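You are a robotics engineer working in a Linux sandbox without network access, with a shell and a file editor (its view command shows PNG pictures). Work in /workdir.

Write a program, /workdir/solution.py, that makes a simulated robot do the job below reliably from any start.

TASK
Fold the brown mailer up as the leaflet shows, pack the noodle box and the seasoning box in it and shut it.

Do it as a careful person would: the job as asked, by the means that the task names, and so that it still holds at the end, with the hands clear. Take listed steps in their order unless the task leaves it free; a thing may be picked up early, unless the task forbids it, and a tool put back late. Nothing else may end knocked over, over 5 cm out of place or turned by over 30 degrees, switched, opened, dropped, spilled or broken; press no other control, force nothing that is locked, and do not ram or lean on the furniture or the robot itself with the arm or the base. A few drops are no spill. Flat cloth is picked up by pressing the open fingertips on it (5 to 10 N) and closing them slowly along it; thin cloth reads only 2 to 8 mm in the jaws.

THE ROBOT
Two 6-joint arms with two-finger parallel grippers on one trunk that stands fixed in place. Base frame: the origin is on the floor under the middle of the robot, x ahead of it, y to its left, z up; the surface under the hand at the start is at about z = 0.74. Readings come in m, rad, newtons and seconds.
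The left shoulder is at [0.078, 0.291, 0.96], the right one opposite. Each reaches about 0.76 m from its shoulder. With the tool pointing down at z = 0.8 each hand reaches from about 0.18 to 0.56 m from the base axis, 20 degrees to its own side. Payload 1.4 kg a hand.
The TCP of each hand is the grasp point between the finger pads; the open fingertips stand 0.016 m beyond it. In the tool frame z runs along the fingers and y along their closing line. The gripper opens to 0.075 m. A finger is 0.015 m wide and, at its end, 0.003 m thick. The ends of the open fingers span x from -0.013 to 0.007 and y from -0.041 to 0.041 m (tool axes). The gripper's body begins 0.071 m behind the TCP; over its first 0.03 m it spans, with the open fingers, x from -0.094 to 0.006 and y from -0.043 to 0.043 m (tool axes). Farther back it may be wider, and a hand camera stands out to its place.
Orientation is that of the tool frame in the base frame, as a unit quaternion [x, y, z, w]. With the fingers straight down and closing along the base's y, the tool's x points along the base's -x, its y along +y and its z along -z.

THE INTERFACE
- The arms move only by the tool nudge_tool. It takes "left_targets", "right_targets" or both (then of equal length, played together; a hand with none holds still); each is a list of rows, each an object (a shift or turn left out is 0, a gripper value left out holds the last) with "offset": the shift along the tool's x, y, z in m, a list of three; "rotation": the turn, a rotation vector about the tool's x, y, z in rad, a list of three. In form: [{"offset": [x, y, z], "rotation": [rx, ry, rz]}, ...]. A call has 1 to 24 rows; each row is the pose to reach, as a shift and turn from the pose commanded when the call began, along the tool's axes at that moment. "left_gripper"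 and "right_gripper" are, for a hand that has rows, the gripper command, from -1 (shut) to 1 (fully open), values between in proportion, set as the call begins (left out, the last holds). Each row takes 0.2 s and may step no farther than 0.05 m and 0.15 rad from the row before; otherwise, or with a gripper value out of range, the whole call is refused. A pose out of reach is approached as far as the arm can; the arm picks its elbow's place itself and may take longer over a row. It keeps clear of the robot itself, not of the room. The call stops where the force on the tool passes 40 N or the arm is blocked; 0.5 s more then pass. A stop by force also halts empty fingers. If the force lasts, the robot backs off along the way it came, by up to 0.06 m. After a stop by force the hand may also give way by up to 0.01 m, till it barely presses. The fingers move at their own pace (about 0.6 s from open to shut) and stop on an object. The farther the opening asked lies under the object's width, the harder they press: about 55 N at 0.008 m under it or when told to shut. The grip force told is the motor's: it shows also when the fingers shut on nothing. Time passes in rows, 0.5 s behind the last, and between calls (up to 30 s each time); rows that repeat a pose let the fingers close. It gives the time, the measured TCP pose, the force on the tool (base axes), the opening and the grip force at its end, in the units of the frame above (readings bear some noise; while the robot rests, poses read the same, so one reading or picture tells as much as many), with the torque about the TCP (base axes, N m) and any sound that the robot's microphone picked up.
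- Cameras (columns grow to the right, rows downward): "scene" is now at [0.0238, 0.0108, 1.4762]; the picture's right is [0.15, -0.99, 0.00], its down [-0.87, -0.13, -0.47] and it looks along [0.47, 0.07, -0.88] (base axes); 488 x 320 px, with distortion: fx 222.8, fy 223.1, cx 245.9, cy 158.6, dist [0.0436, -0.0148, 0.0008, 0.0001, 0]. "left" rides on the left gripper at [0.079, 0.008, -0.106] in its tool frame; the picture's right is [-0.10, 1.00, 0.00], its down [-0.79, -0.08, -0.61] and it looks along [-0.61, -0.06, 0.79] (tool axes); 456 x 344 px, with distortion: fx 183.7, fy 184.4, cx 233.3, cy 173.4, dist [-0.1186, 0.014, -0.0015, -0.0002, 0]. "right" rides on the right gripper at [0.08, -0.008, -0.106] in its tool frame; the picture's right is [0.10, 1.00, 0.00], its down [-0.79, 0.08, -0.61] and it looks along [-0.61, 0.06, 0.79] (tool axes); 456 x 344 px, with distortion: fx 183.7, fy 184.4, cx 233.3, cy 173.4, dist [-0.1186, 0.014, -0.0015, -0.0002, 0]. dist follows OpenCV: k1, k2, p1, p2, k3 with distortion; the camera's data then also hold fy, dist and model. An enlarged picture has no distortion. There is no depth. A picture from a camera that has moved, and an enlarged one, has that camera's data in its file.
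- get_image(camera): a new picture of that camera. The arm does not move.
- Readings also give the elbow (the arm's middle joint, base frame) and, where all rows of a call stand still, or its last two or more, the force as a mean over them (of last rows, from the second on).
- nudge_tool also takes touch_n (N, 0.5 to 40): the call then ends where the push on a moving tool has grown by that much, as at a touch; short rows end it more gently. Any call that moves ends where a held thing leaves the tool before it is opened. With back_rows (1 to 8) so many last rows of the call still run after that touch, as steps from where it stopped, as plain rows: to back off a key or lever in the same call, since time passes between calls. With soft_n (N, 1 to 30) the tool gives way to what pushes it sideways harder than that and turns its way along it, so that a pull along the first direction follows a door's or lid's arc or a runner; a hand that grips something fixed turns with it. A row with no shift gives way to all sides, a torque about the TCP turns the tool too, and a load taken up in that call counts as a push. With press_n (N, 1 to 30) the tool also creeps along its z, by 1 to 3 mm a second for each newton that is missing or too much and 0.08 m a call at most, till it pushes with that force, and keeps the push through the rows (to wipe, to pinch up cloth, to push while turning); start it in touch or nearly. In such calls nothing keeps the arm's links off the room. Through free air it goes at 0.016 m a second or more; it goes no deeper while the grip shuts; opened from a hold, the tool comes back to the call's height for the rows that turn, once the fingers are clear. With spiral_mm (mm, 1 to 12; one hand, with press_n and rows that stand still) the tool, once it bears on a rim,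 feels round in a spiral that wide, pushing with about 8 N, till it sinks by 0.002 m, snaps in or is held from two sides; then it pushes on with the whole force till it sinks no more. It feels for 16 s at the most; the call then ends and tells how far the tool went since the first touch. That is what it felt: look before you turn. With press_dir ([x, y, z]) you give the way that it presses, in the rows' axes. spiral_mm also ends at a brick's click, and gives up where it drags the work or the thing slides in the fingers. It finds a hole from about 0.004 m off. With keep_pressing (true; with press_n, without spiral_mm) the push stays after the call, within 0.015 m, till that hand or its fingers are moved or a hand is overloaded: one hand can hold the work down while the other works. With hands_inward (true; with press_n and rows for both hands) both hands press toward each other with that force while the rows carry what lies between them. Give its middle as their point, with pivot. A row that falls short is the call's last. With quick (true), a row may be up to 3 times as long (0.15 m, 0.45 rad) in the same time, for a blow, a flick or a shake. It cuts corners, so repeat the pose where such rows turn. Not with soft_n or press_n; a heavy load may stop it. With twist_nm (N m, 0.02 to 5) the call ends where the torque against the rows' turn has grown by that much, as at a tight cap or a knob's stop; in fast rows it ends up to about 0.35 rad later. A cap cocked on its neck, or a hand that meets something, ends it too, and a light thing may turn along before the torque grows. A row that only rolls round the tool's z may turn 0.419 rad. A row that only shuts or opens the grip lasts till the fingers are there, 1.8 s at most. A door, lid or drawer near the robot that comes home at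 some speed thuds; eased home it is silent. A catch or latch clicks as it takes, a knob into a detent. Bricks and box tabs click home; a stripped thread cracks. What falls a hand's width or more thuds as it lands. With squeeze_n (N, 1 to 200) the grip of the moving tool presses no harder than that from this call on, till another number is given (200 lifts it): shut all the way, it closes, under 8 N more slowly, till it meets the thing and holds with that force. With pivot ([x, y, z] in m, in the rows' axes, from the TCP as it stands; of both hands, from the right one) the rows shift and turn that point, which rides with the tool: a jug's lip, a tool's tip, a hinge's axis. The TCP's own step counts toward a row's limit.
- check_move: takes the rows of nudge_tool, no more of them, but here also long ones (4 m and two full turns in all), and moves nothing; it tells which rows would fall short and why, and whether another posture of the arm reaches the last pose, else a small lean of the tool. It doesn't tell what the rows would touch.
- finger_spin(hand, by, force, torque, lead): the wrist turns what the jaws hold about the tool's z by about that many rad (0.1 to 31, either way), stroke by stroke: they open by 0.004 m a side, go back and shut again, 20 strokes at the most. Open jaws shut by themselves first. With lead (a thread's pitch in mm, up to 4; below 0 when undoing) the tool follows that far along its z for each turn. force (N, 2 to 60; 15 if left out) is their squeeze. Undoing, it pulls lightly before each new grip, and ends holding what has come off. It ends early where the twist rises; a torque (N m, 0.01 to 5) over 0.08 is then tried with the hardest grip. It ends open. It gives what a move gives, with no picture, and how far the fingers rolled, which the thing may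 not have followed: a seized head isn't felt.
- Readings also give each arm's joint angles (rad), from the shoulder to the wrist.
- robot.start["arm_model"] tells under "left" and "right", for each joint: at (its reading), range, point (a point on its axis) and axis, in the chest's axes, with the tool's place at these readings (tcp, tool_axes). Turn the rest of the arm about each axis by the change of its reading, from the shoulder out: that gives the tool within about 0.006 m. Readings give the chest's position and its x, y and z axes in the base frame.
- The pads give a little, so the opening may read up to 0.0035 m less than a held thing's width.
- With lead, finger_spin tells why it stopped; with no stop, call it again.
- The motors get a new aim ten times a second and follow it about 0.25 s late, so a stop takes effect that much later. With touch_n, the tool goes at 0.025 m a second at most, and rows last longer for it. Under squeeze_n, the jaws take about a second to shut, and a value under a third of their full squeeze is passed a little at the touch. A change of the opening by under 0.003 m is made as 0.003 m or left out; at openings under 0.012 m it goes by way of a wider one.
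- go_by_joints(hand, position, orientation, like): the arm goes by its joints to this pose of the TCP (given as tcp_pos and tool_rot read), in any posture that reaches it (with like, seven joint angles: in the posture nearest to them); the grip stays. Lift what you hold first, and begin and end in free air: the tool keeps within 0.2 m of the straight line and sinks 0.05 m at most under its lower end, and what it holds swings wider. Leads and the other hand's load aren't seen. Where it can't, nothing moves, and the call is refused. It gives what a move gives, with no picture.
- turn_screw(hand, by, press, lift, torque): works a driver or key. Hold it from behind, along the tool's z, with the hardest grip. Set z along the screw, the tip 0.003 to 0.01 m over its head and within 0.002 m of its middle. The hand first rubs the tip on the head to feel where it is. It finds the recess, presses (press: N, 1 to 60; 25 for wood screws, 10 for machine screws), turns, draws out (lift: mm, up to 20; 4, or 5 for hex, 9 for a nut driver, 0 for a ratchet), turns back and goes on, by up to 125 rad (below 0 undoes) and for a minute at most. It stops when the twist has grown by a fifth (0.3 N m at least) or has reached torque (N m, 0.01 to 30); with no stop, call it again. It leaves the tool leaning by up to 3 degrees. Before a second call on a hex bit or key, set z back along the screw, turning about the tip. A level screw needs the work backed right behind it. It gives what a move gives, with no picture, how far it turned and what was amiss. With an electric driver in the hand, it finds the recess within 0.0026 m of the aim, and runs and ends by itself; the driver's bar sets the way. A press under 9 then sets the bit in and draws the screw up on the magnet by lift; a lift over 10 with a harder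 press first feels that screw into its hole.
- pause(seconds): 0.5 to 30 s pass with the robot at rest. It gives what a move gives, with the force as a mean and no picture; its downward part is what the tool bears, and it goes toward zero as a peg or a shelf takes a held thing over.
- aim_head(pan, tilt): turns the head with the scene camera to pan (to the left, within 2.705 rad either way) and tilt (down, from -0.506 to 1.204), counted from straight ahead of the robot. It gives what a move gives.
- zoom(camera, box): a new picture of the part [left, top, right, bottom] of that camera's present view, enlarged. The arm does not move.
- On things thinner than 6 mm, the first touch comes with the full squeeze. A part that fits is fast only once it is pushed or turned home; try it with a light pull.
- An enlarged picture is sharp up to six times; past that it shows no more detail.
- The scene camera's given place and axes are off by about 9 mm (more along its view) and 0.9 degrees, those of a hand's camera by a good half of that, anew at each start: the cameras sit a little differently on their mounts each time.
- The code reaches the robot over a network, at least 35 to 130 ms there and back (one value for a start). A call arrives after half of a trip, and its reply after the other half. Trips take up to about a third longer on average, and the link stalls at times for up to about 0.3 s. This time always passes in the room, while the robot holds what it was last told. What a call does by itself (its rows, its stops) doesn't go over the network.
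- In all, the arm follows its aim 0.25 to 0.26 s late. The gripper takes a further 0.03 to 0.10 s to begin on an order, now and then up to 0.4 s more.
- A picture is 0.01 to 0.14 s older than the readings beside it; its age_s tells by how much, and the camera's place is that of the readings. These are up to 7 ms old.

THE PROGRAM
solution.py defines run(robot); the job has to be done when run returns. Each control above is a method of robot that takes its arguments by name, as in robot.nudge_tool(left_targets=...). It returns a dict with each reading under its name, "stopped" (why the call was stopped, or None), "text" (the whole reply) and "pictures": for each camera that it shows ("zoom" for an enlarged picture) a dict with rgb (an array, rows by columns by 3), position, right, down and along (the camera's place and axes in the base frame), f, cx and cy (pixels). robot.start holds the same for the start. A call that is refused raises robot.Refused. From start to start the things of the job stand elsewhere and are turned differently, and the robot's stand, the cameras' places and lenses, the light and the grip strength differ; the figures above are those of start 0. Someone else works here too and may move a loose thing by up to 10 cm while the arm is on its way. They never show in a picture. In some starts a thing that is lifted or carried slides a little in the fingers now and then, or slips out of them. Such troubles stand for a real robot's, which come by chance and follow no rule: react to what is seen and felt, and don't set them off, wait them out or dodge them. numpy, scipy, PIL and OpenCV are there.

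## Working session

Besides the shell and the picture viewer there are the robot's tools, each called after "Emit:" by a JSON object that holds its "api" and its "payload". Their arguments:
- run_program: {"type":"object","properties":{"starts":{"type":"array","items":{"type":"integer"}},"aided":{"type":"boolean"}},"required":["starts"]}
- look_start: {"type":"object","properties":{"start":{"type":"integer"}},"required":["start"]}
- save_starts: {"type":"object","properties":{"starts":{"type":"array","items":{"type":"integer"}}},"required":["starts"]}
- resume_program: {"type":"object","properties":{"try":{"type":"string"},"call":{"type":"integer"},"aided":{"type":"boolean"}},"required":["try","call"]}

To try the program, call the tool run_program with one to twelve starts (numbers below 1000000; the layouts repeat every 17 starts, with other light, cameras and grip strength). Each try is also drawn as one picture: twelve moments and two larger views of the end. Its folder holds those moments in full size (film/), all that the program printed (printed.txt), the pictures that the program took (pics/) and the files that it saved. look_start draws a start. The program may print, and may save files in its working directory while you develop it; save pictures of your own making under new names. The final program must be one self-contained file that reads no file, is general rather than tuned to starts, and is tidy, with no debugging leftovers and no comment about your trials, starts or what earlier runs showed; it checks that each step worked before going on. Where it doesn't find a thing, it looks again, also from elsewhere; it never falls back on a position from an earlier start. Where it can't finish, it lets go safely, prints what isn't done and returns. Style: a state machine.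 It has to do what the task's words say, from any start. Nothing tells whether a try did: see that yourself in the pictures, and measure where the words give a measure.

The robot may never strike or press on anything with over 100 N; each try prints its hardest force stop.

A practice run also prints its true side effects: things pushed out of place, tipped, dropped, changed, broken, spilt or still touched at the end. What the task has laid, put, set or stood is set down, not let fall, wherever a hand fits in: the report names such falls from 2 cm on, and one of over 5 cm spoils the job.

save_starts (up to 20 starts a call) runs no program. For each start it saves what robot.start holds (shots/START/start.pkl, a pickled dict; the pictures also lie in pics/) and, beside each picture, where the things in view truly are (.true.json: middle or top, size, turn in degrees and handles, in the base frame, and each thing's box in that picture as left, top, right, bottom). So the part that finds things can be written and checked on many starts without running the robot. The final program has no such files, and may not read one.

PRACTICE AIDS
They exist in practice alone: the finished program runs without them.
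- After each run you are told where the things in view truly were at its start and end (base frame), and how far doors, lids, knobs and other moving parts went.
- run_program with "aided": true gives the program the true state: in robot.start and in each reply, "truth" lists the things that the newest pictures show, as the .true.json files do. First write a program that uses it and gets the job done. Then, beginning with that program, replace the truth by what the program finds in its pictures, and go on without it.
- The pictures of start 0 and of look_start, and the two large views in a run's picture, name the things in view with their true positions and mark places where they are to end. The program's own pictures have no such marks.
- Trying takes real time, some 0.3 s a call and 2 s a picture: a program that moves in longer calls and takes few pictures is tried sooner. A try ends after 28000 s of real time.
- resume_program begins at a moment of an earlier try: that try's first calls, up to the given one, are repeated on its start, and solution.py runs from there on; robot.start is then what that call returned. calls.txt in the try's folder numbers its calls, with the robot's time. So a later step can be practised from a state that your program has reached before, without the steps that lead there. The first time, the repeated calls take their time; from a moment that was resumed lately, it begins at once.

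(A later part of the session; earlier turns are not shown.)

```bash
cd /workdir && ls && wc -l src/*.py dev/*.py && cat src/a_geom.py src/b_arm.py
```

```text
dev
log.txt
pics
runs
shots
solution.py
src
start0
   114 src/a_geom.py
   224 src/b_arm.py
   133 src/c_model.py
   151 src/d_body.py
   162 src/e_vision.py
    61 src/f_calib.py
   120 src/g_survey.py
   175 src/h_work.py
   167 src/i_place.py
   153 src/j_fold.py
   215 src/k_steps.py
     7 dev/build.py
    20 dev/cal.py
     7 dev/common.py
    22 dev/dry.py
    17 dev/e1.py
    28 dev/e2.py
    19 dev/e3.py
    17 dev/e4.py
    27 dev/ex.py
    52 dev/fit0.py
    34 dev/fit1.py
    64 dev/hooks.py
    24 dev/kin.py
    55 dev/lib0.py
    18 dev/lk.py
    30 dev/load.py
    27 dev/mock.py
    11 dev/mont.py
    48 dev/plan.py
    15 dev/x1.py
    17 dev/x2.py
    31 dev/x3.py
     1 dev/x4.py
    17 dev/x5.py
     1 dev/x6.py
    14 dev/x7.py
  2298 total
"""Folds a roll-end mailer, packs the noodle box and the seasoning box in it and shuts it.

Lengths are in mm, hinge angles in degrees, poses 4 x 4 matrices. A hand's pose is that of the
point between the ends of its fingers. The mailer's frame lies on the table under the middle of
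its base, with x along the base, y toward the lid and z up.
"""
import re

import cv2
import numpy as np
from scipy.ndimage import map_coordinates
from scipy.optimize import least_squares
from scipy.spatial import ConvexHull
from scipy.spatial.transform import Rotation

# ---------------------------------------------------------------- geometry

EX, EY, EZ = np.eye(3)
TABLE = 740.0


def vec(*values):
    return np.array(values, float)


def unit(v):
    v = np.asarray(v, float)
    return v / np.linalg.norm(v, axis=-1, keepdims=True)


def sin(degrees):
    return np.sin(np.radians(degrees))


def cos(degrees):
    return np.cos(np.radians(degrees))


def wrap(degrees):
    return (degrees + 180) % 360 - 180


def rotation(w):
    """Matrix of the rotation vector w (rad)."""
    return cv2.Rodrigues(np.asarray(w, float))[0]


def rotation_vector(R):
    return Rotation.from_matrix(R[:3, :3]).as_rotvec()


def pose(p=(0, 0, 0), R=None):
    T = np.eye(4)
    T[:3, 3] = p
    if R is not None:
        T[:3, :3] = R
    return T


def shift(x=0.0, y=0.0, z=0.0):
    return pose((x, y, z))


def turn(axis, degrees, about=(0, 0, 0)):
    R = rotation(unit(axis) * np.radians(degrees))
    return pose(about - R @ np.asarray(about, float), R)


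def placed(x, y, yaw):
    """A frame that lies on the table."""
    return shift(x, y, TABLE) @ turn(EZ, yaw)


def yaw_of(T):
    return np.degrees(np.arctan2(T[1, 0], T[0, 0]))


def inverse(T):
    return pose(-T[:3, :3].T @ T[:3, 3], T[:3, :3].T)


def apply(T, points):
    return np.asarray(points, float) @ T[:3, :3].T + T[:3, 3]


def twist(x):
    return pose(x[:3], rotation(x[3:]))


def untwist(T):
    return np.r_[T[:3, 3], rotation_vector(T)]


def between(A, B, t):
    w = rotation_vector(A[:3, :3].T @ B[:3, :3])
    return pose(A[:3, 3] + t * (B[:3, 3] - A[:3, 3]), A[:3, :3] @ rotation(w * t))


def apart(A, B):
    """Distance (mm) and angle (degrees) between two poses."""
    x = untwist(inverse(A) @ B)
    return np.linalg.norm(x[:3]), np.degrees(np.linalg.norm(x[3:]))


def hand(at, pointing, camera):
    """Pose of a hand with its fingers along `pointing` and its camera on the side `camera`."""
    z = unit(pointing)
    x = unit(camera - z * np.dot(camera, z))
    return pose(at, np.column_stack([x, np.cross(z, x), z]))


class Trouble(Exception):
    """A step has not gone as it should."""


# ---------------------------------------------------------------- arms

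JOINT_LOW = vec(-2.58, -1.535, 0.035, -1.535, 0.035, -2.059)
JOINT_HIGH = vec(3.01, 2.059, 3.054, 1.535, 3.106, 2.059)
JOINT_STIFFNESS = vec(270, 330, 230, 19, 17.5, 14)
JOINT_FLEX = vec(0.0006, 0.0006, 0.0006, 0.009, 0.009, 0.009)
JOINT_FRICTION = vec(0.7, 2.2, 1.6, 0.18, 0.14, 0.14)
UPPER_ARM, FOREARM, WRIST_LINK = 264.0, vec(245, 0, 60), 74.0
WRIST_TO_TIP = vec(44, 0, 182.3)
TIP_TO_TCP = shift(z=-16)
FINGERS_DOWN = np.diag([-1.0, 1.0, -1.0])
FULL_WIDTH = 75.0
CALL_ROWS = 24
WORK_CENTRE = shift(370, 0, 780)


def about_x(a):
    c, s = np.cos(a), np.sin(a)
    return np.array([[1, 0, 0], [0, c, -s], [0, s, c]])


def about_y(a):
    c, s = np.cos(a), np.sin(a)
    return np.array([[c, 0, s], [0, 1, 0], [-s, 0, c]])


def about_z(a):
    c, s = np.cos(a), np.sin(a)
    return np.array([[c, -s, 0], [s, c, 0], [0, 0, 1]])


class Arm:
    """Kinematics of one arm, as its motors read and as it truly stands.

    `errors` holds the offsets of the six joints, of the arm's base and of the hand's camera.
    """

    def __init__(self, name):
        self.name = name
        self.side = 1.0 if name == "left" else -1.0
        self.base = vec(60, 300 * self.side, 960)
        self.errors = np.zeros(18)
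        self.joints = self.aimed = self.force = self.width = self.mount = self.ends = None

    def links(self, q):
        """Frames of the upper arm, the forearm, the wrist link and the hand."""
        s = self.side
        swing = about_z(-s * q[0])
        upper = pose(self.base + 20 * swing[:, 0], swing @ about_y(q[1]))
        fore = pose(apply(upper, UPPER_ARM * EZ), swing @ about_y(q[1] + q[2] - np.pi / 2))
        wrist = pose(apply(fore, FOREARM), swing @ about_y(q[1] + q[2] + q[3] - np.pi))
        R = wrist[:3, :3] @ about_x(s * (q[4] - np.pi / 2)) @ about_z(s * q[5]) @ FINGERS_DOWN
        return upper, fore, wrist, pose(apply(wrist, -WRIST_LINK * EZ) + R @ WRIST_TO_TIP, R)

    def forward(self, q):
        return self.links(q)[3]

    def backward(self, T):
        """Joint angles for a pose, and by how much the arm could stretch further (mm)."""
        s, R = self.side, T[:3, :3]
        w = T[:3, 3] - R @ WRIST_TO_TIP - self.base
        azimuth = np.arctan2(w[1], w[0])
        M = about_z(-azimuth) @ R @ FINGERS_DOWN
        pitch = np.arctan2(M[0, 2], M[2, 2])
        lean = np.arcsin(np.clip(-M[1, 2], -1, 1))
        roll = np.arctan2(M[1, 0], M[1, 1])
        x = np.hypot(w[0], w[1]) - 20 + WRIST_LINK * np.sin(pitch)
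        z = w[2] + WRIST_LINK * np.cos(pitch)
        a, b, d = UPPER_ARM, np.hypot(FOREARM[0], FOREARM[2]), np.hypot(x, z)
        bend = np.arccos(np.clip((d * d - a * a - b * b) / (2 * a * b), -1, 1))
        q1 = np.arctan2(x, z) - np.arctan2(b * np.sin(bend), a + b * np.cos(bend))
        q2 = bend + np.arctan2(FOREARM[2], FOREARM[0])
        q3 = (pitch - q1 - q2) % (2 * np.pi) - np.pi
        return vec(-s * azimuth, q1, q2, q3, s * lean + np.pi / 2, s * roll), a + b - d

    def base_error(self, errors=None):
        errors = self.errors if errors is None else errors
        return WORK_CENTRE @ twist(errors[6:12]) @ inverse(WORK_CENTRE)

    def true_pose(self, q, errors=None):
        errors = self.errors if errors is None else errors
        return self.base_error(errors) @ self.forward(q + errors[:6])

    def camera_pose(self, q, errors=None):
        errors = self.errors if errors is None else errors
        return self.true_pose(q, errors) @ self.mount @ twist(errors[12:])

    def solve(self, T):
        """Joint readings at which the hand truly has the pose T, and their margin (rad)."""
        q, spare = self.backward(inverse(self.base_error()) @ T)
        q = q - self.errors[:6]
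        return q, min((q - JOINT_LOW).min(), (JOINT_HIGH - q).min(), spare / 100)

    def margin(self, poses):
        return min(self.solve(T)[1] for T in poses)

    def bridge(self, start, goal):
        """Rows of joint angles on the straight line after `start`, as few as the limit on a row allows."""
        count = 1
        while True:
            rows = list(np.linspace(start, goal, count + 1))
            poses = [self.forward(q) for q in rows]
            worst = (np.array([apart(A, B) for A, B in zip(poses, poses[1:])]) / (44, 8)).max()
            if worst <= 1:
                return rows[1:]
            count = max(count + 1, int(count * worst))

    def levers(self, q):
        """The torque (N m) on each joint for each newton at the fingers' end."""
        here = self.true_pose(q)[:3, 3]
        return np.array([self.true_pose(q + d)[:3, 3] - here for d in 1e-3 * np.eye(6)])

    def pushing(self, T, force):
        """The pose to command so that the soft arm stands at T while it pushes with this force (N)."""
        q = self.solve(T)[0]
        return self.true_pose(q + self.levers(q) @ force * (1 / JOINT_STIFFNESS + JOINT_FLEX))

    @property
    def push(self):
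        """The force with which the fingers' end pushes, as told by how far the joints give."""
        torques = JOINT_STIFFNESS * (self.aimed - self.joints) / JOINT_FRICTION
        return np.linalg.lstsq(self.levers(self.joints) / JOINT_FRICTION[:, None], torques, rcond=None)[0]

    @property
    def pose(self):
        return self.true_pose(self.joints - JOINT_FLEX * JOINT_STIFFNESS * (self.aimed - self.joints))

    @property
    def aim(self):
        return self.true_pose(self.aimed)


def evened(tracks):
    """The same lists, the shorter ones filled up with their last entry."""
    count = max(len(rows) for rows in tracks.values())
    return {arm: (list(rows) + [rows[-1]] * count)[:count] for arm, rows in tracks.items()}


class Rig:
    """The robot's controls, in true poses."""

    def __init__(self, robot):
        self.robot = robot
        self.left, self.right = self.arms = Arm("left"), Arm("right")
        self.heard = ""
        self.read(robot.start)
        self.settle()

    def settle(self):
        """After a stop, as at the start, the arms are told to be where they are."""
        for arm in self.arms:
            arm.aimed = arm.joints

    def other(self, arm):
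        return self.right if arm is self.left else self.left

    def read(self, reply):
        for arm in self.arms:
            R = Rotation.from_quat(reply[arm.name + "_tool_rot"]).as_matrix()
            tcp = pose(1000 * np.asarray(reply[arm.name + "_tcp_pos"]), R)
            arm.joints = arm.backward(tcp @ inverse(TIP_TO_TCP))[0]
            arm.force = np.asarray(reply[arm.name + "_contact_force"], float)
            arm.width = 1000 * reply[arm.name + "_gripper_width"]
        self.heard += reply["text"]
        return reply

    def play(self, tracks, widths=None, **options):
        """Runs rows of joint angles ({arm: rows}) to their end.

        A stop because card has sprung from the fingers lets both arms go slack; they are then taken on again.
        """
        tracks = evened(tracks)
        while any(tracks.values()):
            call = dict(options)
            for arm, rows in tracks.items():
                origin = inverse(arm.forward(arm.aimed) @ TIP_TO_TCP)
                steps = [untwist(origin @ arm.forward(q) @ TIP_TO_TCP) for q in rows[:CALL_ROWS]]
                call[arm.name + "_targets"] = [
                    {"offset": (x[:3] / 1000).tolist(), "rotation": x[3:].tolist()} for x in steps]
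                if widths and arm in widths:
                    call[arm.name + "_gripper"] = float(np.clip(2 * widths[arm] / FULL_WIDTH - 1, -1, 1))
            reply = self.read(self.robot.nudge_tool(**call))
            emptied = re.search(r"row (\d+).*left the tool", reply["stopped"] or "")
            if emptied:
                rest = {arm: tracks.get(arm, [arm.aimed] * CALL_ROWS)[int(emptied[1]) - 1:] for arm in self.arms}
                self.settle()
                back = evened({arm: arm.bridge(arm.aimed, rows[0]) for arm, rows in rest.items()})
                tracks = evened({arm: back[arm] + rows[1:] * (arm in tracks) for arm, rows in rest.items()})
            elif reply["stopped"] or "short by" in reply["text"]:
                self.settle()
                raise Trouble("a move was cut short: %s" % (reply["stopped"] or "out of reach"))
            else:
                for arm, rows in tracks.items():
                    arm.aimed, tracks[arm] = rows[:CALL_ROWS][-1], rows[CALL_ROWS:]

    def rows(self, ways, step=40.0, swing=7.5):
        """Joint rows along straight lines through the poses in {arm: poses}, played together."""
        count = max(len(way) for way in ways.values())
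        ways = {arm: [arm.aim] + way for arm, way in evened(ways).items()}
        tracks = {arm: [] for arm in ways}
        for i in range(count):
            gaps = np.array([apart(way[i], way[i + 1]) for way in ways.values()])
            n = max(1, int(np.ceil((gaps / (step, swing)).max())))
            for arm, way in ways.items():
                for k in range(1, n + 1):
                    q, margin = arm.solve(between(way[i], way[i + 1], k / n))
                    if margin < 0:
                        raise Trouble("a pose lies out of the %s arm's reach" % arm.name)
                    tracks[arm].append(q)
        return tracks

    def move(self, ways, widths=None, step=40.0, swing=7.5, rest=0, **options):
        tracks = self.rows(ways, step, swing)
        self.play({arm: rows + rows[-1:] * rest for arm, rows in tracks.items()}, widths, **options)

    def sweep(self, arm, way, width=None, rest=0):
        """Goes through these joint angles on straight lines of the joints."""
        rows = [q for a, b in zip([arm.aimed] + way, way) for q in arm.bridge(a, b)]
        self.play({arm: rows + rows[-1:] * rest}, None if width is None else {arm: width})

    def grip(self, widths, rows=3, **options):
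        self.play({arm: [arm.aimed] * rows for arm in widths}, widths, **options)
```

```bash
cd /workdir && cat src/c_model.py src/j_fold.py
```

```text
# ---------------------------------------------------------------- the mailer

CARD = 3.0
WALL_Y, SIDE_X, EAR_X, WING_X = 59.0, 98.0, 95.0, 87.3
TOP_X, INNER_X, LID_Y, FLAP_Y = 161.4, 168.2, 122.0, 237.0


class Panel:
    """A flat part of the blank: its outline and the crease by which it hangs on its parent."""

    def __init__(self, parent, pivot, outward, outline, holes=()):
        self.parent = parent
        self.pivot = vec(*pivot, CARD / 2)
        self.outward = vec(*outward, 0)
        self.axis = np.cross(self.outward, EZ)
        outline = np.array(outline, float)
        if cv2.contourArea(outline.astype(np.float32), True) < 0:
            outline = outline[::-1]
        self.outline = outline
        hull = cv2.convexHull(outline.astype(np.float32))[:, 0].astype(float)
        along = unit(np.roll(hull, -1, 0) - hull)
        self.sides = np.column_stack([along[:, 1], -along[:, 0]])
        self.limits = (self.sides * hull).sum(1)
        self.points, self.normals = self.sample(outline)
        self.holes = [self.sample(np.array(hole, float)) for hole in holes]

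    @staticmethod
    def sample(outline, spacing=5.0):
        """Points along the straight edges of an outline, with their outward normals."""
        points, normals = [], []
        for a, b in zip(outline, np.roll(outline, -1, 0)):
            length = np.linalg.norm(b - a)
            if length > 9:
                t = (b - a) / length
                for u in np.linspace(2.5, length - 2.5, max(2, int(length / spacing))):
                    points.append((*(a + t * u), CARD / 2))
                    normals.append((t[1], -t[0], 0))
        return np.array(points), np.array(normals)

    def outside(self, points):
        """How far points of the blank's plane lie outside the panel (below 0: inside)."""
        return (points[..., :2] @ self.sides.T - self.limits).max(-1)


def mirrored(half):
    return half + [(-x, y) for x, y in half[::-1]]


def make_panels():
    panels = {
        "base": Panel(None, (0, 0), (0, 1), mirrored([(SIDE_X, -WALL_Y), (SIDE_X, WALL_Y)])),
        "front": Panel("base", (0, -WALL_Y), (0, -1), mirrored(
            [(5, -112.5), (9.5, -117), (10.4, -121), (EAR_X, -121), (EAR_X, -WALL_Y)])),
        "back": Panel("base", (0, WALL_Y), (0, 1), mirrored([(EAR_X, WALL_Y), (EAR_X, LID_Y)])),
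        "lid": Panel("back", (0, LID_Y), (0, 1), mirrored([(WING_X, LID_Y), (WING_X, FLAP_Y)])),
        "flap": Panel("lid", (0, FLAP_Y), (0, 1), mirrored(
            [(82.3, FLAP_Y), (82.4, 271.3), (78.4, 284.4), (69.8, 291.2), (60, 293.6)])),
    }
    ear = [(EAR_X, 62.2), (145.2, 62.2), (149.3, 66.2), (149.3, 103.7), (124.8, 117.4), (EAR_X, 119.7)]
    inner = [(INNER_X, 55.9), (228, 52.8), (228, 40.5), (231, 39), (231, 23.5), (228, 22)]
    sided = {
        "front ear": ("front", EAR_X, [(x, -y) for x, y in ear]),
        "back ear": ("back", EAR_X, ear),
        "outer": ("base", SIDE_X, [(SIDE_X, -59.7), (TOP_X, -59.7), (TOP_X, 59.7), (SIDE_X, 59.7)]),
        "top": ("outer", TOP_X, [(TOP_X, -56.2), (INNER_X, -55.9), (INNER_X, 55.9), (TOP_X, 56.2)]),
        "inner": ("top", INNER_X, inner + [(x, -y) for x, y in inner[::-1]]),
        "wing": ("lid", WING_X, [(WING_X, 124.5), (102, 129), (115, 138), (128.5, 153.5), (140.7, 173.6),
                                 (140.9, 210.5), (WING_X, 229.9)]),
    }
    for s in (1, -1):
        for name, (parent, x, outline) in sided.items():
            parent = (parent, s) if parent in sided else parent
            panels[name, s] = Panel(parent, (s * x, 0), (s, 0), [(s * x, y) for x, y in outline])
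    return panels


PANELS = make_panels()
NAMES = list(PANELS)
HINGES = NAMES[1:]


def cut_edges(name):
    """Which points on a panel's outline lie on a cut edge, not on a crease."""
    points, cut = PANELS[name].points, True
    for hinge in HINGES:
        if name in (hinge, PANELS[hinge].parent):
            cut &= abs((points - PANELS[hinge].pivot) @ PANELS[hinge].outward) > 1
    return cut


CUT = np.concatenate([cut_edges(name) for name in NAMES])


def hangs_on(name, hinge):
    return name is not None and (name == hinge or hangs_on(PANELS[name].parent, hinge))


class Mailer:
    """Where the mailer lies and how far each crease is folded."""

    def __init__(self, frame, angles=None):
        self.frame = frame
        self.angles = dict(angles or dict.fromkeys(HINGES, 0.0))

    def changed(self, angles=None, frame=None):
        return Mailer(self.frame if frame is None else frame, {**self.angles, **(angles or {})})

    def frames(self):
        """For each panel, the pose that takes points of the flat blank to where they are."""
        frames = {"base": self.frame}
        for name in HINGES:
            panel = PANELS[name]
            frames[name] = frames[panel.parent] @ turn(panel.axis, self.angles[name], panel.pivot)
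        return frames

    def corners(self):
        frames = self.frames()
        return np.vstack([apply(frames[n], np.insert(p.outline, 2, CARD / 2, 1)) for n, p in PANELS.items()])


def cast(frames, eye, points):
    """For rays from the eye through points: the first panel hit (-1: none) and how far along."""
    nearest, hit = np.full(len(points), np.inf), np.full(len(points), -1)
    for i, (name, panel) in enumerate(PANELS.items()):
        back = inverse(frames[name])
        origin = apply(back, eye)
        rays = apply(back, points) - origin
        t = (CARD / 2 - origin[2]) / np.where(abs(rays[:, 2]) < 1e-6, 1e-6, rays[:, 2])
        closer = (t > 0) & (t < nearest) & (panel.outside(origin + rays * t[:, None]) < 0.3)
        nearest[closer], hit[closer] = t[closer], i
    return hit, nearest



# ---------------------------------------------------------------- folding

FINGER_END = np.array(block((-9, 6), (-3, 3), (0,)), float)
PEEL_WIDTH = 30.0


def set_angle(folded):
    """The angle to which a crease springs back after it has been held at this fold."""
    return 0.64 * folded - 7


def attitude(azimuth, lean, camera, side=1):
    """A hand that leans from the vertical to point toward an azimuth, with its camera toward another.

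    The azimuths count from the mailer's x axis, or from its mirror image if `side` is -1.
    """
    pointing = vec(side * cos(azimuth) * sin(lean), sin(azimuth) * sin(lean), -cos(lean))
    return hand((0, 0, 0), pointing, vec(side * cos(camera), sin(camera), 0))


def schedule(side, *keys):
    """The attitude for each angle of a crease, from keys (angle, azimuth, lean, camera)."""
    angles, *columns = zip(*keys)
    return lambda angle: attitude(*(np.interp(angle, angles, c) for c in columns), side)


def ramp(*keys):
    """The function that runs straight through these keys (argument, value)."""
    return lambda x: np.interp(x, *zip(*keys))


def touching(point, direction, turned):
    """Pose of a shut hand whose fingers' end meets a face at this point, going in this direction."""
    R = pose(R=turned[:3, :3])
    return pose(point - direction * (apply(R, FINGER_END) @ direction).max()) @ R


class Folder(Mover):

    def arm_toward(self, direction):
        """The arm on the side to which this direction of the mailer's frame points."""
        return self.left if (self.mailer.frame[:3, :3] @ direction)[1] > 0 else self.right

    def approach(self, arm, T, width):
        """Goes to a pose near the mailer and makes sure that the mailer still lies there."""
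        before = self.mailer.frame
        self.travel(arm, T, width, keep=10)
        self.look_at_mailer()
        far, turned = apart(before, self.mailer.frame)
        if far > 6 or turned > 3:
            raise Trouble("the mailer has been moved")

    def hold_down(self, arm, spot, turned, force):
        """Pins the mailer with shut fingertips on a spot that lies flat on the table."""
        T = self.mailer.frame @ touching(vec(*spot, CARD), -EZ, turned)
        self.approach(arm, T @ shift(z=-45), 0)
        self.move({arm: [T @ shift(z=-8), T, arm.pushing(shift(z=-2) @ T, -force * EZ)]}, step=10, rest=1)
        say(self, arm, tag="hold")
        if abs(arm.pose[2, 3] - T[2, 3]) > 7 or arm.push[2] > -force / 2:
            raise Trouble("the %s hand does not bear on the card" % arm.name)

    def pinch(self, arm, grasp, opening=26.0):
        """Takes an upright panel between the fingers; `grasp` is the hand's pose in the mailer's frame."""
        self.approach(arm, self.mailer.frame @ grasp @ shift(z=-55), opening)
        T = self.mailer.frame @ grasp
        self.move({arm: [T @ shift(z=-45), T]}, step=15, rest=1)
        self.grip({arm: 0})
        say(self, arm, tag="pinch")

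    def let_go(self, arm):
        """Lifts fingertips off the card that they pin."""
        T = shift(z=14) @ arm.pose
        self.move({arm: [arm.pose, T]}, step=7, rest=1)
        self.move({arm: [T @ shift(z=-45)]})
        say(self, arm, tag="let go")

    def release(self, arm, opening=26.0):
        """Opens the fingers and draws them back."""
        self.grip({arm: opening})
        self.move({arm: [arm.aim @ shift(z=-55)]}, step=20)

    def slip_under(self, arm, T, outward):
        """Brings shut fingertips down beside a raised edge and slides them to the pose T under it, off the table."""
        T = shift(z=max(0, TABLE + 8 - T[2, 3])) @ T
        self.travel(arm, pose(32 * outward + 25 * EZ) @ T, 0)
        self.move({arm: [pose(30 * outward + 4 * EZ) @ T]}, step=12, rest=1)
        say(self, arm, tag="beside %.1f" % (T[2, 3] - TABLE + 4))
        sunk = np.clip(T[2, 3] + 4 - arm.pose[2, 3], 0, 8)
        self.move({arm: [pose(22 * outward + sunk * EZ) @ T, pose(sunk * EZ) @ T]}, step=8)
        say(self, arm, tag="under")

    def peel(self, arm, edge, inward, length, force, camera):
        """Bends a flat panel up by the friction of a finger that presses on its free edge.

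        `inward` is the azimuth from the edge to the crease, `force` what it takes to break the crease.
        """
        frame = self.mailer.frame
        turned, edge = pose(R=frame[:3, :3]) @ attitude(inward, 4, camera), apply(frame, (*edge, 0))
        inward = frame[:3, :3] @ vec(cos(inward), sin(inward), 0)
        radial = 2.7 * force

        def finger_at(along, height):
            return pose(edge + (along + PEEL_WIDTH / 2) * inward + (height + 1) * EZ) @ turned

        self.travel(arm, finger_at(-14, 35), PEEL_WIDTH)
        self.move({arm: [finger_at(-14, 8), arm.pushing(finger_at(-14, -3), -5 * EZ),
                         arm.pushing(finger_at(-2, -3), (radial + 1) * inward - 4 * EZ)]}, step=8, rest=1)
        say(self, arm, tag="edge")
        way = []
        for a in range(5, 61, 5):
            across = force * min(1, a / 20)
            push = (radial * cos(a) + across * sin(a)) * inward + (across * cos(a) - radial * sin(a)) * EZ
            way.append(arm.pushing(finger_at(length * (1 - cos(a)) - 2, length * sin(a)), push))
        self.move({arm: way}, step=9, rest=1)
        say(self, arm, tag="peeled")
        top = length * sin(60)
        self.move({arm: [finger_at(length / 2, top + 2), finger_at(-12, top + 8), finger_at(-20, top + 28)]}, step=12)

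    def bearing(self, angles, panel, spot, turned):
        """Pose of a shut hand that bears on a spot of a panel's outer face when the mailer is folded so."""
        frame = self.mailer.changed(angles).frames()[panel]
        return touching(apply(frame, (*spot, 0)), frame[:3, 2], self.mailer.frame @ turned), frame[:3, 2]

    def push_round(self, arm, hinge, spot, turned, start, goal, effort):
        """Pushes a panel round its crease from the angle `start` to `goal`; `effort` gives the force at each."""
        way = []
        for angle in np.linspace(start, goal, int((goal - start) / 9) + 2):
            T, normal = self.bearing({hinge: angle}, hinge, spot, turned(angle))
            way.append(arm.pushing(T, effort(angle) * normal))
        self.move({arm: way}, step=12, rest=2)
        for _ in range(3):
            short = (T[:3, 3] - arm.pose[:3, 3]) @ normal
            say(self, arm, tag="bend %s %.0f short %.1f" % (hinge, goal, short))
            if short < 1.0 or arm.push @ normal > 18:
                break
            self.move({arm: [pose(min(short, 4) * normal) @ arm.aim]}, rest=1)

    def bend(self, arm, hinge, spot, turned, start, goal, seconds=10.0, effort=None):
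        """Pushes a panel round its crease, lets the fold set and leaves the panel as it springs back."""
        self.push_round(arm, hinge, spot, turned, start, goal, effort or ramp((start, 0), (start + 30, 2)))
        self.read(self.robot.pause(seconds=seconds))
        say(self, arm, tag="held")
        back = np.linspace(goal, set_angle(goal) - 16, 7)
        self.move({arm: [self.bearing({hinge: a}, hinge, spot, turned(a))[0] for a in back]}, step=15)
        self.mailer = self.mailer.changed({hinge: set_angle(goal)})
        if hinge in ("front", "back"):
            self.mailer = self.mailer.changed({(hinge + " ear", side): -16 for side in (1, -1)})

    def look_at_crease(self, hinge, top=110):
        self.look_at_mailer(*[{hinge: a} for a in range(0, top, 22) if abs(a - self.mailer.angles[hinge]) > 11])
        return self.mailer.angles[hinge]
```

```bash
cd /workdir && cat src/k_steps.py dev/x6.py dev/common.py dev/hooks.py dev/build.py dev/l.sh dev/last.sh
```

```text
# ---------------------------------------------------------------- the leaflet's steps

def side_angles(side, outer, upper):
    """A side wall's creases, with the fold `upper` shared by the two along its top."""
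    return {("outer", side): outer, ("top", side): upper / 2, ("inner", side): upper / 2}


class Packer(Folder):

    @property
    def far(self):
        """The end of the mailer's x axis that points away from the robot, while its lid lies to a side."""
        return 1 if self.mailer.frame[0, 0] > 0 else -1

    def lift_flap(self):
        """Bends the tuck flap a little, so that a finger gets under the lid."""
        holder, worker = self.arm_toward(-EY), self.arm_toward(EY)
        self.hold_down(holder, (0, 195), attitude(90, 45, 180, self.far), 20)
        self.peel(worker, (0, 293.6), 270, 56.6, 5.2, 90 + 90 * self.far)
        self.let_go(holder)
        self.mailer = self.mailer.changed({"flap": 24})
        self.park()
        self.look_at_crease("flap", 40)

    def lift_front(self):
        holder, worker = self.arm_toward(EY), self.arm_toward(-EY)
        self.hold_down(holder, (30 * self.far, 0), attitude(270, 45, 180, self.far), 20)
        self.peel(worker, (30 * self.far, -121), 90, 62, 5.3, 90 + 90 * self.far)
        self.let_go(holder)
        self.mailer = self.mailer.changed({"front": 24})
        self.park()
        self.look_at_crease("front", 40)

    def fold_back(self):
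        holder, worker = self.arm_toward(-EY), self.arm_toward(EY)
        self.hold_down(holder, (0, -32), attitude(90, 58, 180, self.far), 15)
        outward = self.mailer.frame[:3, 1]
        if self.mailer.angles["back"] < 40:
            start, flap = self.mailer.angles["back"], self.mailer.angles["flap"]

            def under_flap(back, lid, flap):
                angles = {"back": back, "lid": lid, "flap": flap}
                return self.bearing(angles, "flap", (0, 275), attitude(270, 55, 180, self.far))

            self.slip_under(worker, under_flap(start, 0, flap - 6)[0], outward)
            way = [under_flap(a, 12 * min(1, (a - start) / 24), flap + 5 * min(1, (a - start) / 24))
                   for a in (start + 4, start + 8, *np.linspace(start + 12, 104, 13))]
            self.move({worker: [worker.pushing(T, normal) for T, normal in way]}, step=20, rest=1)
            say(self, worker, tag="raise")
            self.read(self.robot.pause(seconds=5))
            self.move({worker: [under_flap(a, lid, flap)[0] for a, lid in ((92, 9), (80, 5), (68, 2), (56, 0), (44, 0))]},
                      step=25)
            self.mailer = self.mailer.changed({"back": 54})
            if self.look_at_crease("back") < 40:
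                raise Trouble("the back wall does not come up")
        turned = schedule(self.far, (95, 270, 65, 180), (140, 270, 35, 180))
        start = self.mailer.angles["back"] - 10
        T = self.bearing({"back": start}, "back", (0, 108), turned(start))[0]
        self.travel(worker, pose(80 * outward + 5 * EZ) @ T, 0, keep=8)
        self.bend(worker, "back", (0, 108), turned, start, 150, 25, ramp((50, 0), (80, 3), (134, 4), (146, 10)))
        self.move({worker: [pose(60 * outward + 10 * EZ) @ worker.pose]})
        self.let_go(holder)
        self.park()
        self.look_at_crease("back")

    def fold_front(self):
        holder, worker = self.arm_toward(EY), self.arm_toward(-EY)
        self.hold_down(holder, (-24 * self.far, 25), attitude(28, 28, 180, self.far), 15)
        outward, spot = -self.mailer.frame[:3, 1], (-24 * self.far, -106)
        turned = schedule(self.far, (40, 90, 55, 180), (100, 90, 62, 180), (122, 90, 62, 180), (150, 90, 50, 180))
        start = self.mailer.angles["front"]
        self.slip_under(worker, self.bearing({"front": start - 6}, "front", spot, turned(start))[0], outward)
        effort = ramp((25, 0), (45, 3), (134, 3), (146, 10))
        self.push_round(worker, "front", spot, turned, start + 4, 122, effort)
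        self.let_go(holder)
        self.bend(worker, "front", spot, turned, 125, 153, 25, effort)
        self.move({worker: [pose(40 * outward + 40 * EZ) @ worker.pose]})
        self.park()
        self.look_at_crease("front")

    def front_grasp(self, x, lean, side):
        """A hand that pinches the front wall and leans toward this end of it."""
        wall = inverse(self.mailer.frame) @ self.mailer.frames()["front"]
        return pose(apply(wall, (x * side, -98, CARD / 2))) @ attitude(180, lean, 0, side)

    def face_front(self):
        """Turns the mailer by its front wall so that this faces the robot."""
        arm, grasp = self.arm_toward(EY), self.front_grasp(35, 20, -self.far)
        self.pinch(arm, grasp)
        goal = placed(380, 0, -90)
        self.move({arm: [T @ grasp for T in line(self.mailer.frame, goal)]}, step=20, swing=5, rest=2)
        say(self, arm, tag="turned")
        self.release(arm)
        self.mailer = self.mailer.changed(frame=goal)
        self.park(arm)
        self.look_at_mailer(spread=LYING * 2)

    def fold_ears(self, side):
        worker, holder = self.arm_toward(side * EX), self.arm_toward(-side * EX)
        self.pinch(holder, self.front_grasp(62, 30, -side))
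        ears = {("back ear", side): (83, schedule(side, (20, 193, 49, 285), (145, 110, 47, 250))),
                ("front ear", side): (-83, schedule(side, (20, 163, 40, 217), (145, 188, 38, 195)))}
        for ear, (y, turned) in ears.items():
            self.look_at_mailer()
            spot, start = (137 * side, y), self.mailer.angles[ear] - 14
            T = self.bearing({ear: start}, ear, spot, turned(start))[0]
            self.travel(worker, T @ shift(z=-40), 0, keep=8)
            self.bend(worker, ear, spot, turned, start, 147)
            self.move({worker: [worker.pose @ shift(z=-60)]})
            self.look_at_crease(ear)
        self.park(worker)
        self.release(holder)
        self.park(holder)
        self.look_at_mailer()

    def hold_for_side(self, side):
        self.hold_down(self.arm_toward(-side * EX), (-35 * side, -8), attitude(20, 30, 195, side), 18)

    def look_at_side(self, side, *guesses):
        """Fits a side wall from guesses (outer crease, the two upper creases together)."""
        self.look_at_mailer(*[side_angles(side, *guess) for guess in guesses])
        angles = self.mailer.angles
        return angles["outer", side], angles["top", side] + angles["inner", side]

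    def lift_side(self, side):
        worker = self.arm_toward(side * EX)
        self.hold_for_side(side)
        self.peel(worker, (228 * side, -5), 90 + 90 * side, 60, 3.4, 270)
        self.park(worker)
        self.look_at_side(side, (0, 25), (20, 0), (15, 20))

    def raise_side(self, side):
        worker, frame = self.arm_toward(side * EX), self.mailer.frame
        outward, turned = side * frame[:3, 0], attitude(180, 55, 270, side)

        def under(angle, radius):
            return self.bearing({("outer", side): angle}, ("outer", side), (side * (SIDE_X + radius), -5), turned)

        self.travel(worker, pose(40 * outward + 30 * EZ) @ under(0, 125)[0], 0)
        self.slip_under(worker, under(0, 110)[0], outward)
        way = [under(*key) for key in ((5, 95), (8, 82), (16, 72), (26, 63), (36, 56), (46, 52), (56, 52))]
        self.move({worker: [worker.pushing(T, 2 * normal) for T, normal in way]}, step=10)
        say(self, worker, tag="raised")
        self.bend(worker, ("outer", side), (side * (SIDE_X + 52), -5), lambda angle: turned, 60, 96, 6)
        self.move({worker: [pose(50 * outward + 10 * EZ) @ worker.pose]})
        self.park(worker)
        self.look_at_side(side, (50, 25), (35, 25), (50, 0), (60, 45))

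    def right_back(self, side):
        """Brings the back wall upright again, by a push on a wing of the lid."""
        worker, turned = self.arm_toward(side * EX), attitude(172, 55, 0, side)
        start = self.mailer.angles["back"] - 9
        way = [self.bearing({"back": a}, ("wing", side), (125 * side, 190), turned)[0] for a in np.linspace(start, 93, 6)]
        self.travel(worker, way[0] @ shift(z=-50), 0, keep=10)
        self.move({worker: way}, step=15, rest=2)
        say(self, worker, tag="upright")
        self.move({worker: way[-2:1:-1] + [way[2] @ shift(z=-60)]}, step=12)
        say(self, worker, tag="left")
        self.mailer = self.mailer.changed({"back": 84})

    def swap_holder(self, side):
        holder = self.arm_toward(-side * EX)
        self.let_go(holder)
        self.pinch(holder, self.front_grasp(62, 30, -side))
        self.mailer = self.mailer.changed({"front": 89})

    def roll_side(self, side):
        worker, frame = self.arm_toward(side * EX), self.mailer.frame
        outward, turned, opening = side * frame[:3, 0], attitude(90, 30, 270), 70.0
        outer, upper = self.mailer.angles["outer", side], self.mailer.angles["top", side] + self.mailer.angles["inner", side]

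        def on_inner(outer, upper, depth, force):
            T, normal = self.bearing(side_angles(side, outer, upper), ("inner", side), (side * (INNER_X + depth), 0), turned)
            return worker.pushing(pose(opening / 2 * outward) @ T, force * normal)

        self.travel(worker, pose(22 * outward) @ on_inner(outer, upper, 15, 0), opening, keep=8)
        keys = [np.linspace((outer, upper, 15, 0), (90, 35, 15, 4), 5), np.linspace((90, 50, 15, 7), (90, 80, 15, 8), 3),
                np.linspace((90, 95, 15, 8), (90, 110, 15, 8), 2),
                [(90, 80, 17, 2), (90, 55, 25, 0), (90, 55, 42, 0), (90, 75, 42, 2), (90, 90, 42, 3)],
                np.linspace((90, 105, 42, 3), (90, 130, 42, 3), 3)]
        for key in keys:
            self.move({worker: [on_inner(*k) for k in key]}, step=12, rest=1)
            say(self, worker, tag="roll %s" % (key[-1],))
        start, end = worker.aim, frame @ shift(95 * side, 0, 18) @ turned
        for upper, width in ((130, 58), (130, 46), (140, 36), (152, 26)):
            opening = width
            self.move({worker: [on_inner(90, upper, 42, 2)]}, {worker: width}, rest=1, squeeze_n=25)
        say(self, worker, tag="close")
        self.mailer = self.mailer.changed(side_angles(side, 90, 152))

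    def free_holder(self, side):
        self.let_go(self.arm_toward(-side * EX))

    def pinch_front(self, side):
        holder = self.arm_toward(-side * EX)
        self.mailer = self.mailer.changed({"front": 88})
        grasp = self.mailer.frame @ self.front_grasp(62, 30, -side)
        self.travel(holder, grasp @ shift(z=-55), 36, keep=10)
        self.move({holder: [grasp @ shift(z=-45), grasp]}, step=15, rest=1)
        self.grip({holder: 0})
        say(self, holder, tag="pinch")

    def home_side(self, side):
        worker, frame = self.arm_toward(side * EX), self.mailer.frame
        for x, z, width in ((89, 27, 17), (93, 23, 11), (95, 19, 6), (95, 15, 0), (95, 11, 0)):
            self.move({worker: [frame @ shift(x * side, 0, z) @ attitude(90, 30, 270)]}, {worker: width}, rest=1, squeeze_n=25)
            say(self, worker, tag="close")
        self.move({worker: [worker.pose]})
        self.release(worker, worker.width + 20)
        self.mailer = self.mailer.changed(side_angles(side, 90, 180))
        self.park(worker)
        self.look_at_side(side, (90, 180), (50, 100))
        say(self, worker, tag="rolled")
def run(robot): steps(robot,'fold_front','face_front','fold_ears 1','fold_ears -1','right_back -1','lift_side 1','raise_side 1')
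def steps(robot, *names, fix=None):
  w=restore(robot,RESUME,Packer)
  if fix: w.mailer=w.mailer.changed(fix)
  try:
    for n in names:
      name,*a=n.split(); log('--',n); getattr(w,name)(*map(int,a)); checkpoint(w,n.replace(' ','_'))
  except Exception: log(traceback.format_exc()[-700:])

# ======== development hooks (not part of the final program)
import pickle, time, sys, base64, zlib, traceback
np.set_printoptions(precision=1, suppress=True, linewidth=220)
_LOG = open('log.txt', 'a')
def log(*a): print(*a, file=_LOG, flush=True)
SHORT = {'front wall': 'F', 'back wall': 'B', 'lid': 'Lid', 'tuck flap': 'T'}
LONG = {'front wall': 'front', 'back wall': 'back', 'lid': 'lid', 'tuck flap': 'flap'}
for _s, _g in (('left', -1), ('right', 1)):
    for _n, _k, _l in (('front ear', 'fe', 'front ear'), ('back ear', 'be', 'back ear'), ('outer wall', 'o', 'outer'), ('wall top', 't', 'top'), ('inner wall', 'i', 'inner'), ('lid wing', 'w', 'wing')):
        SHORT[_s + ' ' + _n] = _s[0].upper() + _k; LONG[_s + ' ' + _n] = (_l, _g)
class Spy:
    def __init__(s, robot, n=0):
        s._r = robot; s.start = robot.start; s.Refused = robot.Refused; s.n = n; s.T = {}; s.t = 0; s.angles = {}; s.note(robot.start)
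    def note(s, r):
        t = r.get('truth') or []
        if 'left_moment' in r: s.last = r
        s.now = {x['name']: x for x in (t['things'] if isinstance(t, dict) else t)}; s.T.update(s.now); s.t = r.get('time_s', s.t)
        s.angles.update({LONG[n[13:]]: x['now'] for n, x in s.now.items() if 'now' in x and n[13:] in LONG})
    def __getattr__(s, name):
        def f(**k):
            r = getattr(s._r, name)(**k); s.n += 1; s.note(r)
            x = ' | '.join(l for l in r['text'].split('\n') if l and not l.startswith(('time_s', 'left_', 'right_', 'chest', 'head pan')) and 'joints allow' not in l and 'stops so far' not in l)
            if x and name in ('nudge_tool', 'pause'): log('   !! #%d' % s.n, x[:260])
            return r
        return f
    def tstr(s):
        m = s.now.get('brown mailer')
        o = '' if not m else 'M%s y%s t%s ' % ([int(round(v * 1000)) for v in m['centre']], m['yaw'], m.get('tilt'))
        return o + ' '.join('%s=%.0f' % (SHORT[n[13:]], t['now']) for n, t in sorted(s.now.items()) if 'now' in t and n[13:] in SHORT and abs(t['now']) > 0.9)
def say(w, *arms, tag=''):
    for a in arms: pickle.dump((a.name, tag, a.aimed, a.joints, a.force, np.array(w.robot.last[a.name + '_moment'])), open('rec.pkl', 'ab'))
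    Mi = inverse(w.mailer.frame)
    log('#%d %.0fs' % (w.robot.n, w.robot.t), tag, *['%s %s P%s w%.0f' % (a.name[0], apply(Mi, a.pose[:3, 3]), (Mi[:3, :3] @ a.push).round(), a.width) for a in arms], w.robot.tstr())
def seen_log(w, f, loose):
    R = {v: SHORT[k] for k, v in LONG.items()}; m = w.robot.now.get('brown mailer'); T = f.mailer.frame
    off = '' if not m else 'off%s %.1f' % ((T[:2, 3] - 1000 * np.array(m['centre'][:2])).round(), wrap(yaw_of(T) - m['yaw']))
    log('   look#%d %.2f n%d' % (w.robot.n, f.share, f.count), off, ' '.join('%s=%.0f/%.0f' % (R[h], f.mailer.angles[h], w.robot.angles.get(h, 0)) for h in HINGES if abs(f.mailer.angles[h] - w.robot.angles.get(h, 0)) > 2.5 or loose.get(h, 0) > 5))
def keep_look(w, pictures, guesses, spread):
    P = [dict(rgb=p.rgb, eye=p.eye, f=p.focus[0], fy=p.focus[1], cx=p.centre[0], cy=p.centre[1], dist=p.lens, covered=p.covered) for p in pictures]
    pickle.dump((w.robot.n, P, w.mailer.frame, w.mailer.angles, guesses, spread, dict(w.robot.angles), w.robot.now.get('brown mailer')), open('looks.pkl', 'ab'))
_CL = {}
def _enc(o, memo):
    if type(o).__name__ in _CL and not isinstance(o, type):
        if id(o) not in memo:
            memo[id(o)] = d = {'__c': type(o).__name__}; d['v'] = {k: _enc(v, memo) for k, v in vars(o).items() if k not in ('robot', 'shots')}
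        return memo[id(o)]
    if isinstance(o, dict): return {k: _enc(v, memo) for k, v in o.items()}
    if isinstance(o, (list, tuple)): return type(o)(_enc(v, memo) for v in o)
    return o
def _dec(o, memo):
    if isinstance(o, dict) and '__c' in o:
        if id(o) not in memo:
            memo[id(o)] = x = object.__new__(_CL[o['__c']]); x.__dict__.update({k: _dec(v, memo) for k, v in o['v'].items()})
        return memo[id(o)]
    if isinstance(o, dict): return {k: _dec(v, memo) for k, v in o.items()}
    if isinstance(o, (list, tuple)): return type(o)(_dec(v, memo) for v in o)
    return o
def _classes(): _CL.update({k: v for k, v in globals().items() if isinstance(v, type) and k in ('Worker', 'Mover', 'Job', 'Folder', 'Packer', 'Arm', 'Mailer', 'Sighting', 'Box')})
def checkpoint(w, name):
    w.heard = ''; _classes(); pickle.dump((w.robot.n, w.robot.angles, _enc(w, {})), open('ck_%s.pkl' % name, 'wb')); log('== checkpoint', name, 'call', w.robot.n, 't %.0f' % w.robot.t, w.robot.tstr())
def restore(robot, blob, cls):
    _classes(); n, ang, e = pickle.loads(zlib.decompress(base64.b64decode(blob))); e['__c'] = cls.__name__; w = _dec(e, {}); w.robot = Spy(robot, n); w.robot.angles = {**ang, **w.robot.angles}; w.heard = ''; return w
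RESUME = None
# build.py EXPERIMENT [checkpoint.pkl]
import sys,glob,base64,zlib,pickle
s=''.join(open(f).read() for f in sorted(glob.glob('/workdir/src/*.py')))+open('/workdir/dev/hooks.py').read()
if len(sys.argv)>2:
    b=open(sys.argv[2],'rb').read(); s+='RESUME = %r\n'%base64.b64encode(zlib.compress(b)).decode(); print('resume at call',pickle.loads(b)[0])
s+=open('/workdir/dev/common.py').read()+open('/workdir/dev/%s.py'%sys.argv[1]).read()
compile(s,'solution.py','exec'); open('/workdir/solution.py','w').write(s)
cd /workdir; d=$(ls -d runs/* | tail -1); echo $d; grep -v -E '^ *(~|\^|self\.|File|raise|Traceback|name,)' $d/log.txt | sed -e 's/ t0 / /' -e 's/the commanded pose is now the measured one//' -e 's/(the readings are from after the stop);//' -e "s/ \(${1:-zz}\)=[0-9-]*//g" -e 's/  */ /g' -e 's/\[ /[/g' -e 's/\. / /g' -e 's/\.\]/]/g' | cut -c1-210
cd /workdir; d=$(ls -d runs/* | tail -1); echo $d; cat $d/log.txt; grep -A8 Traceback $d/printed.txt | tail -3; python3 dev/mont.py /tmp/m1.png ${1:-2} ${2:-1} $d/pics/*zoom.png 2>/dev/null
```

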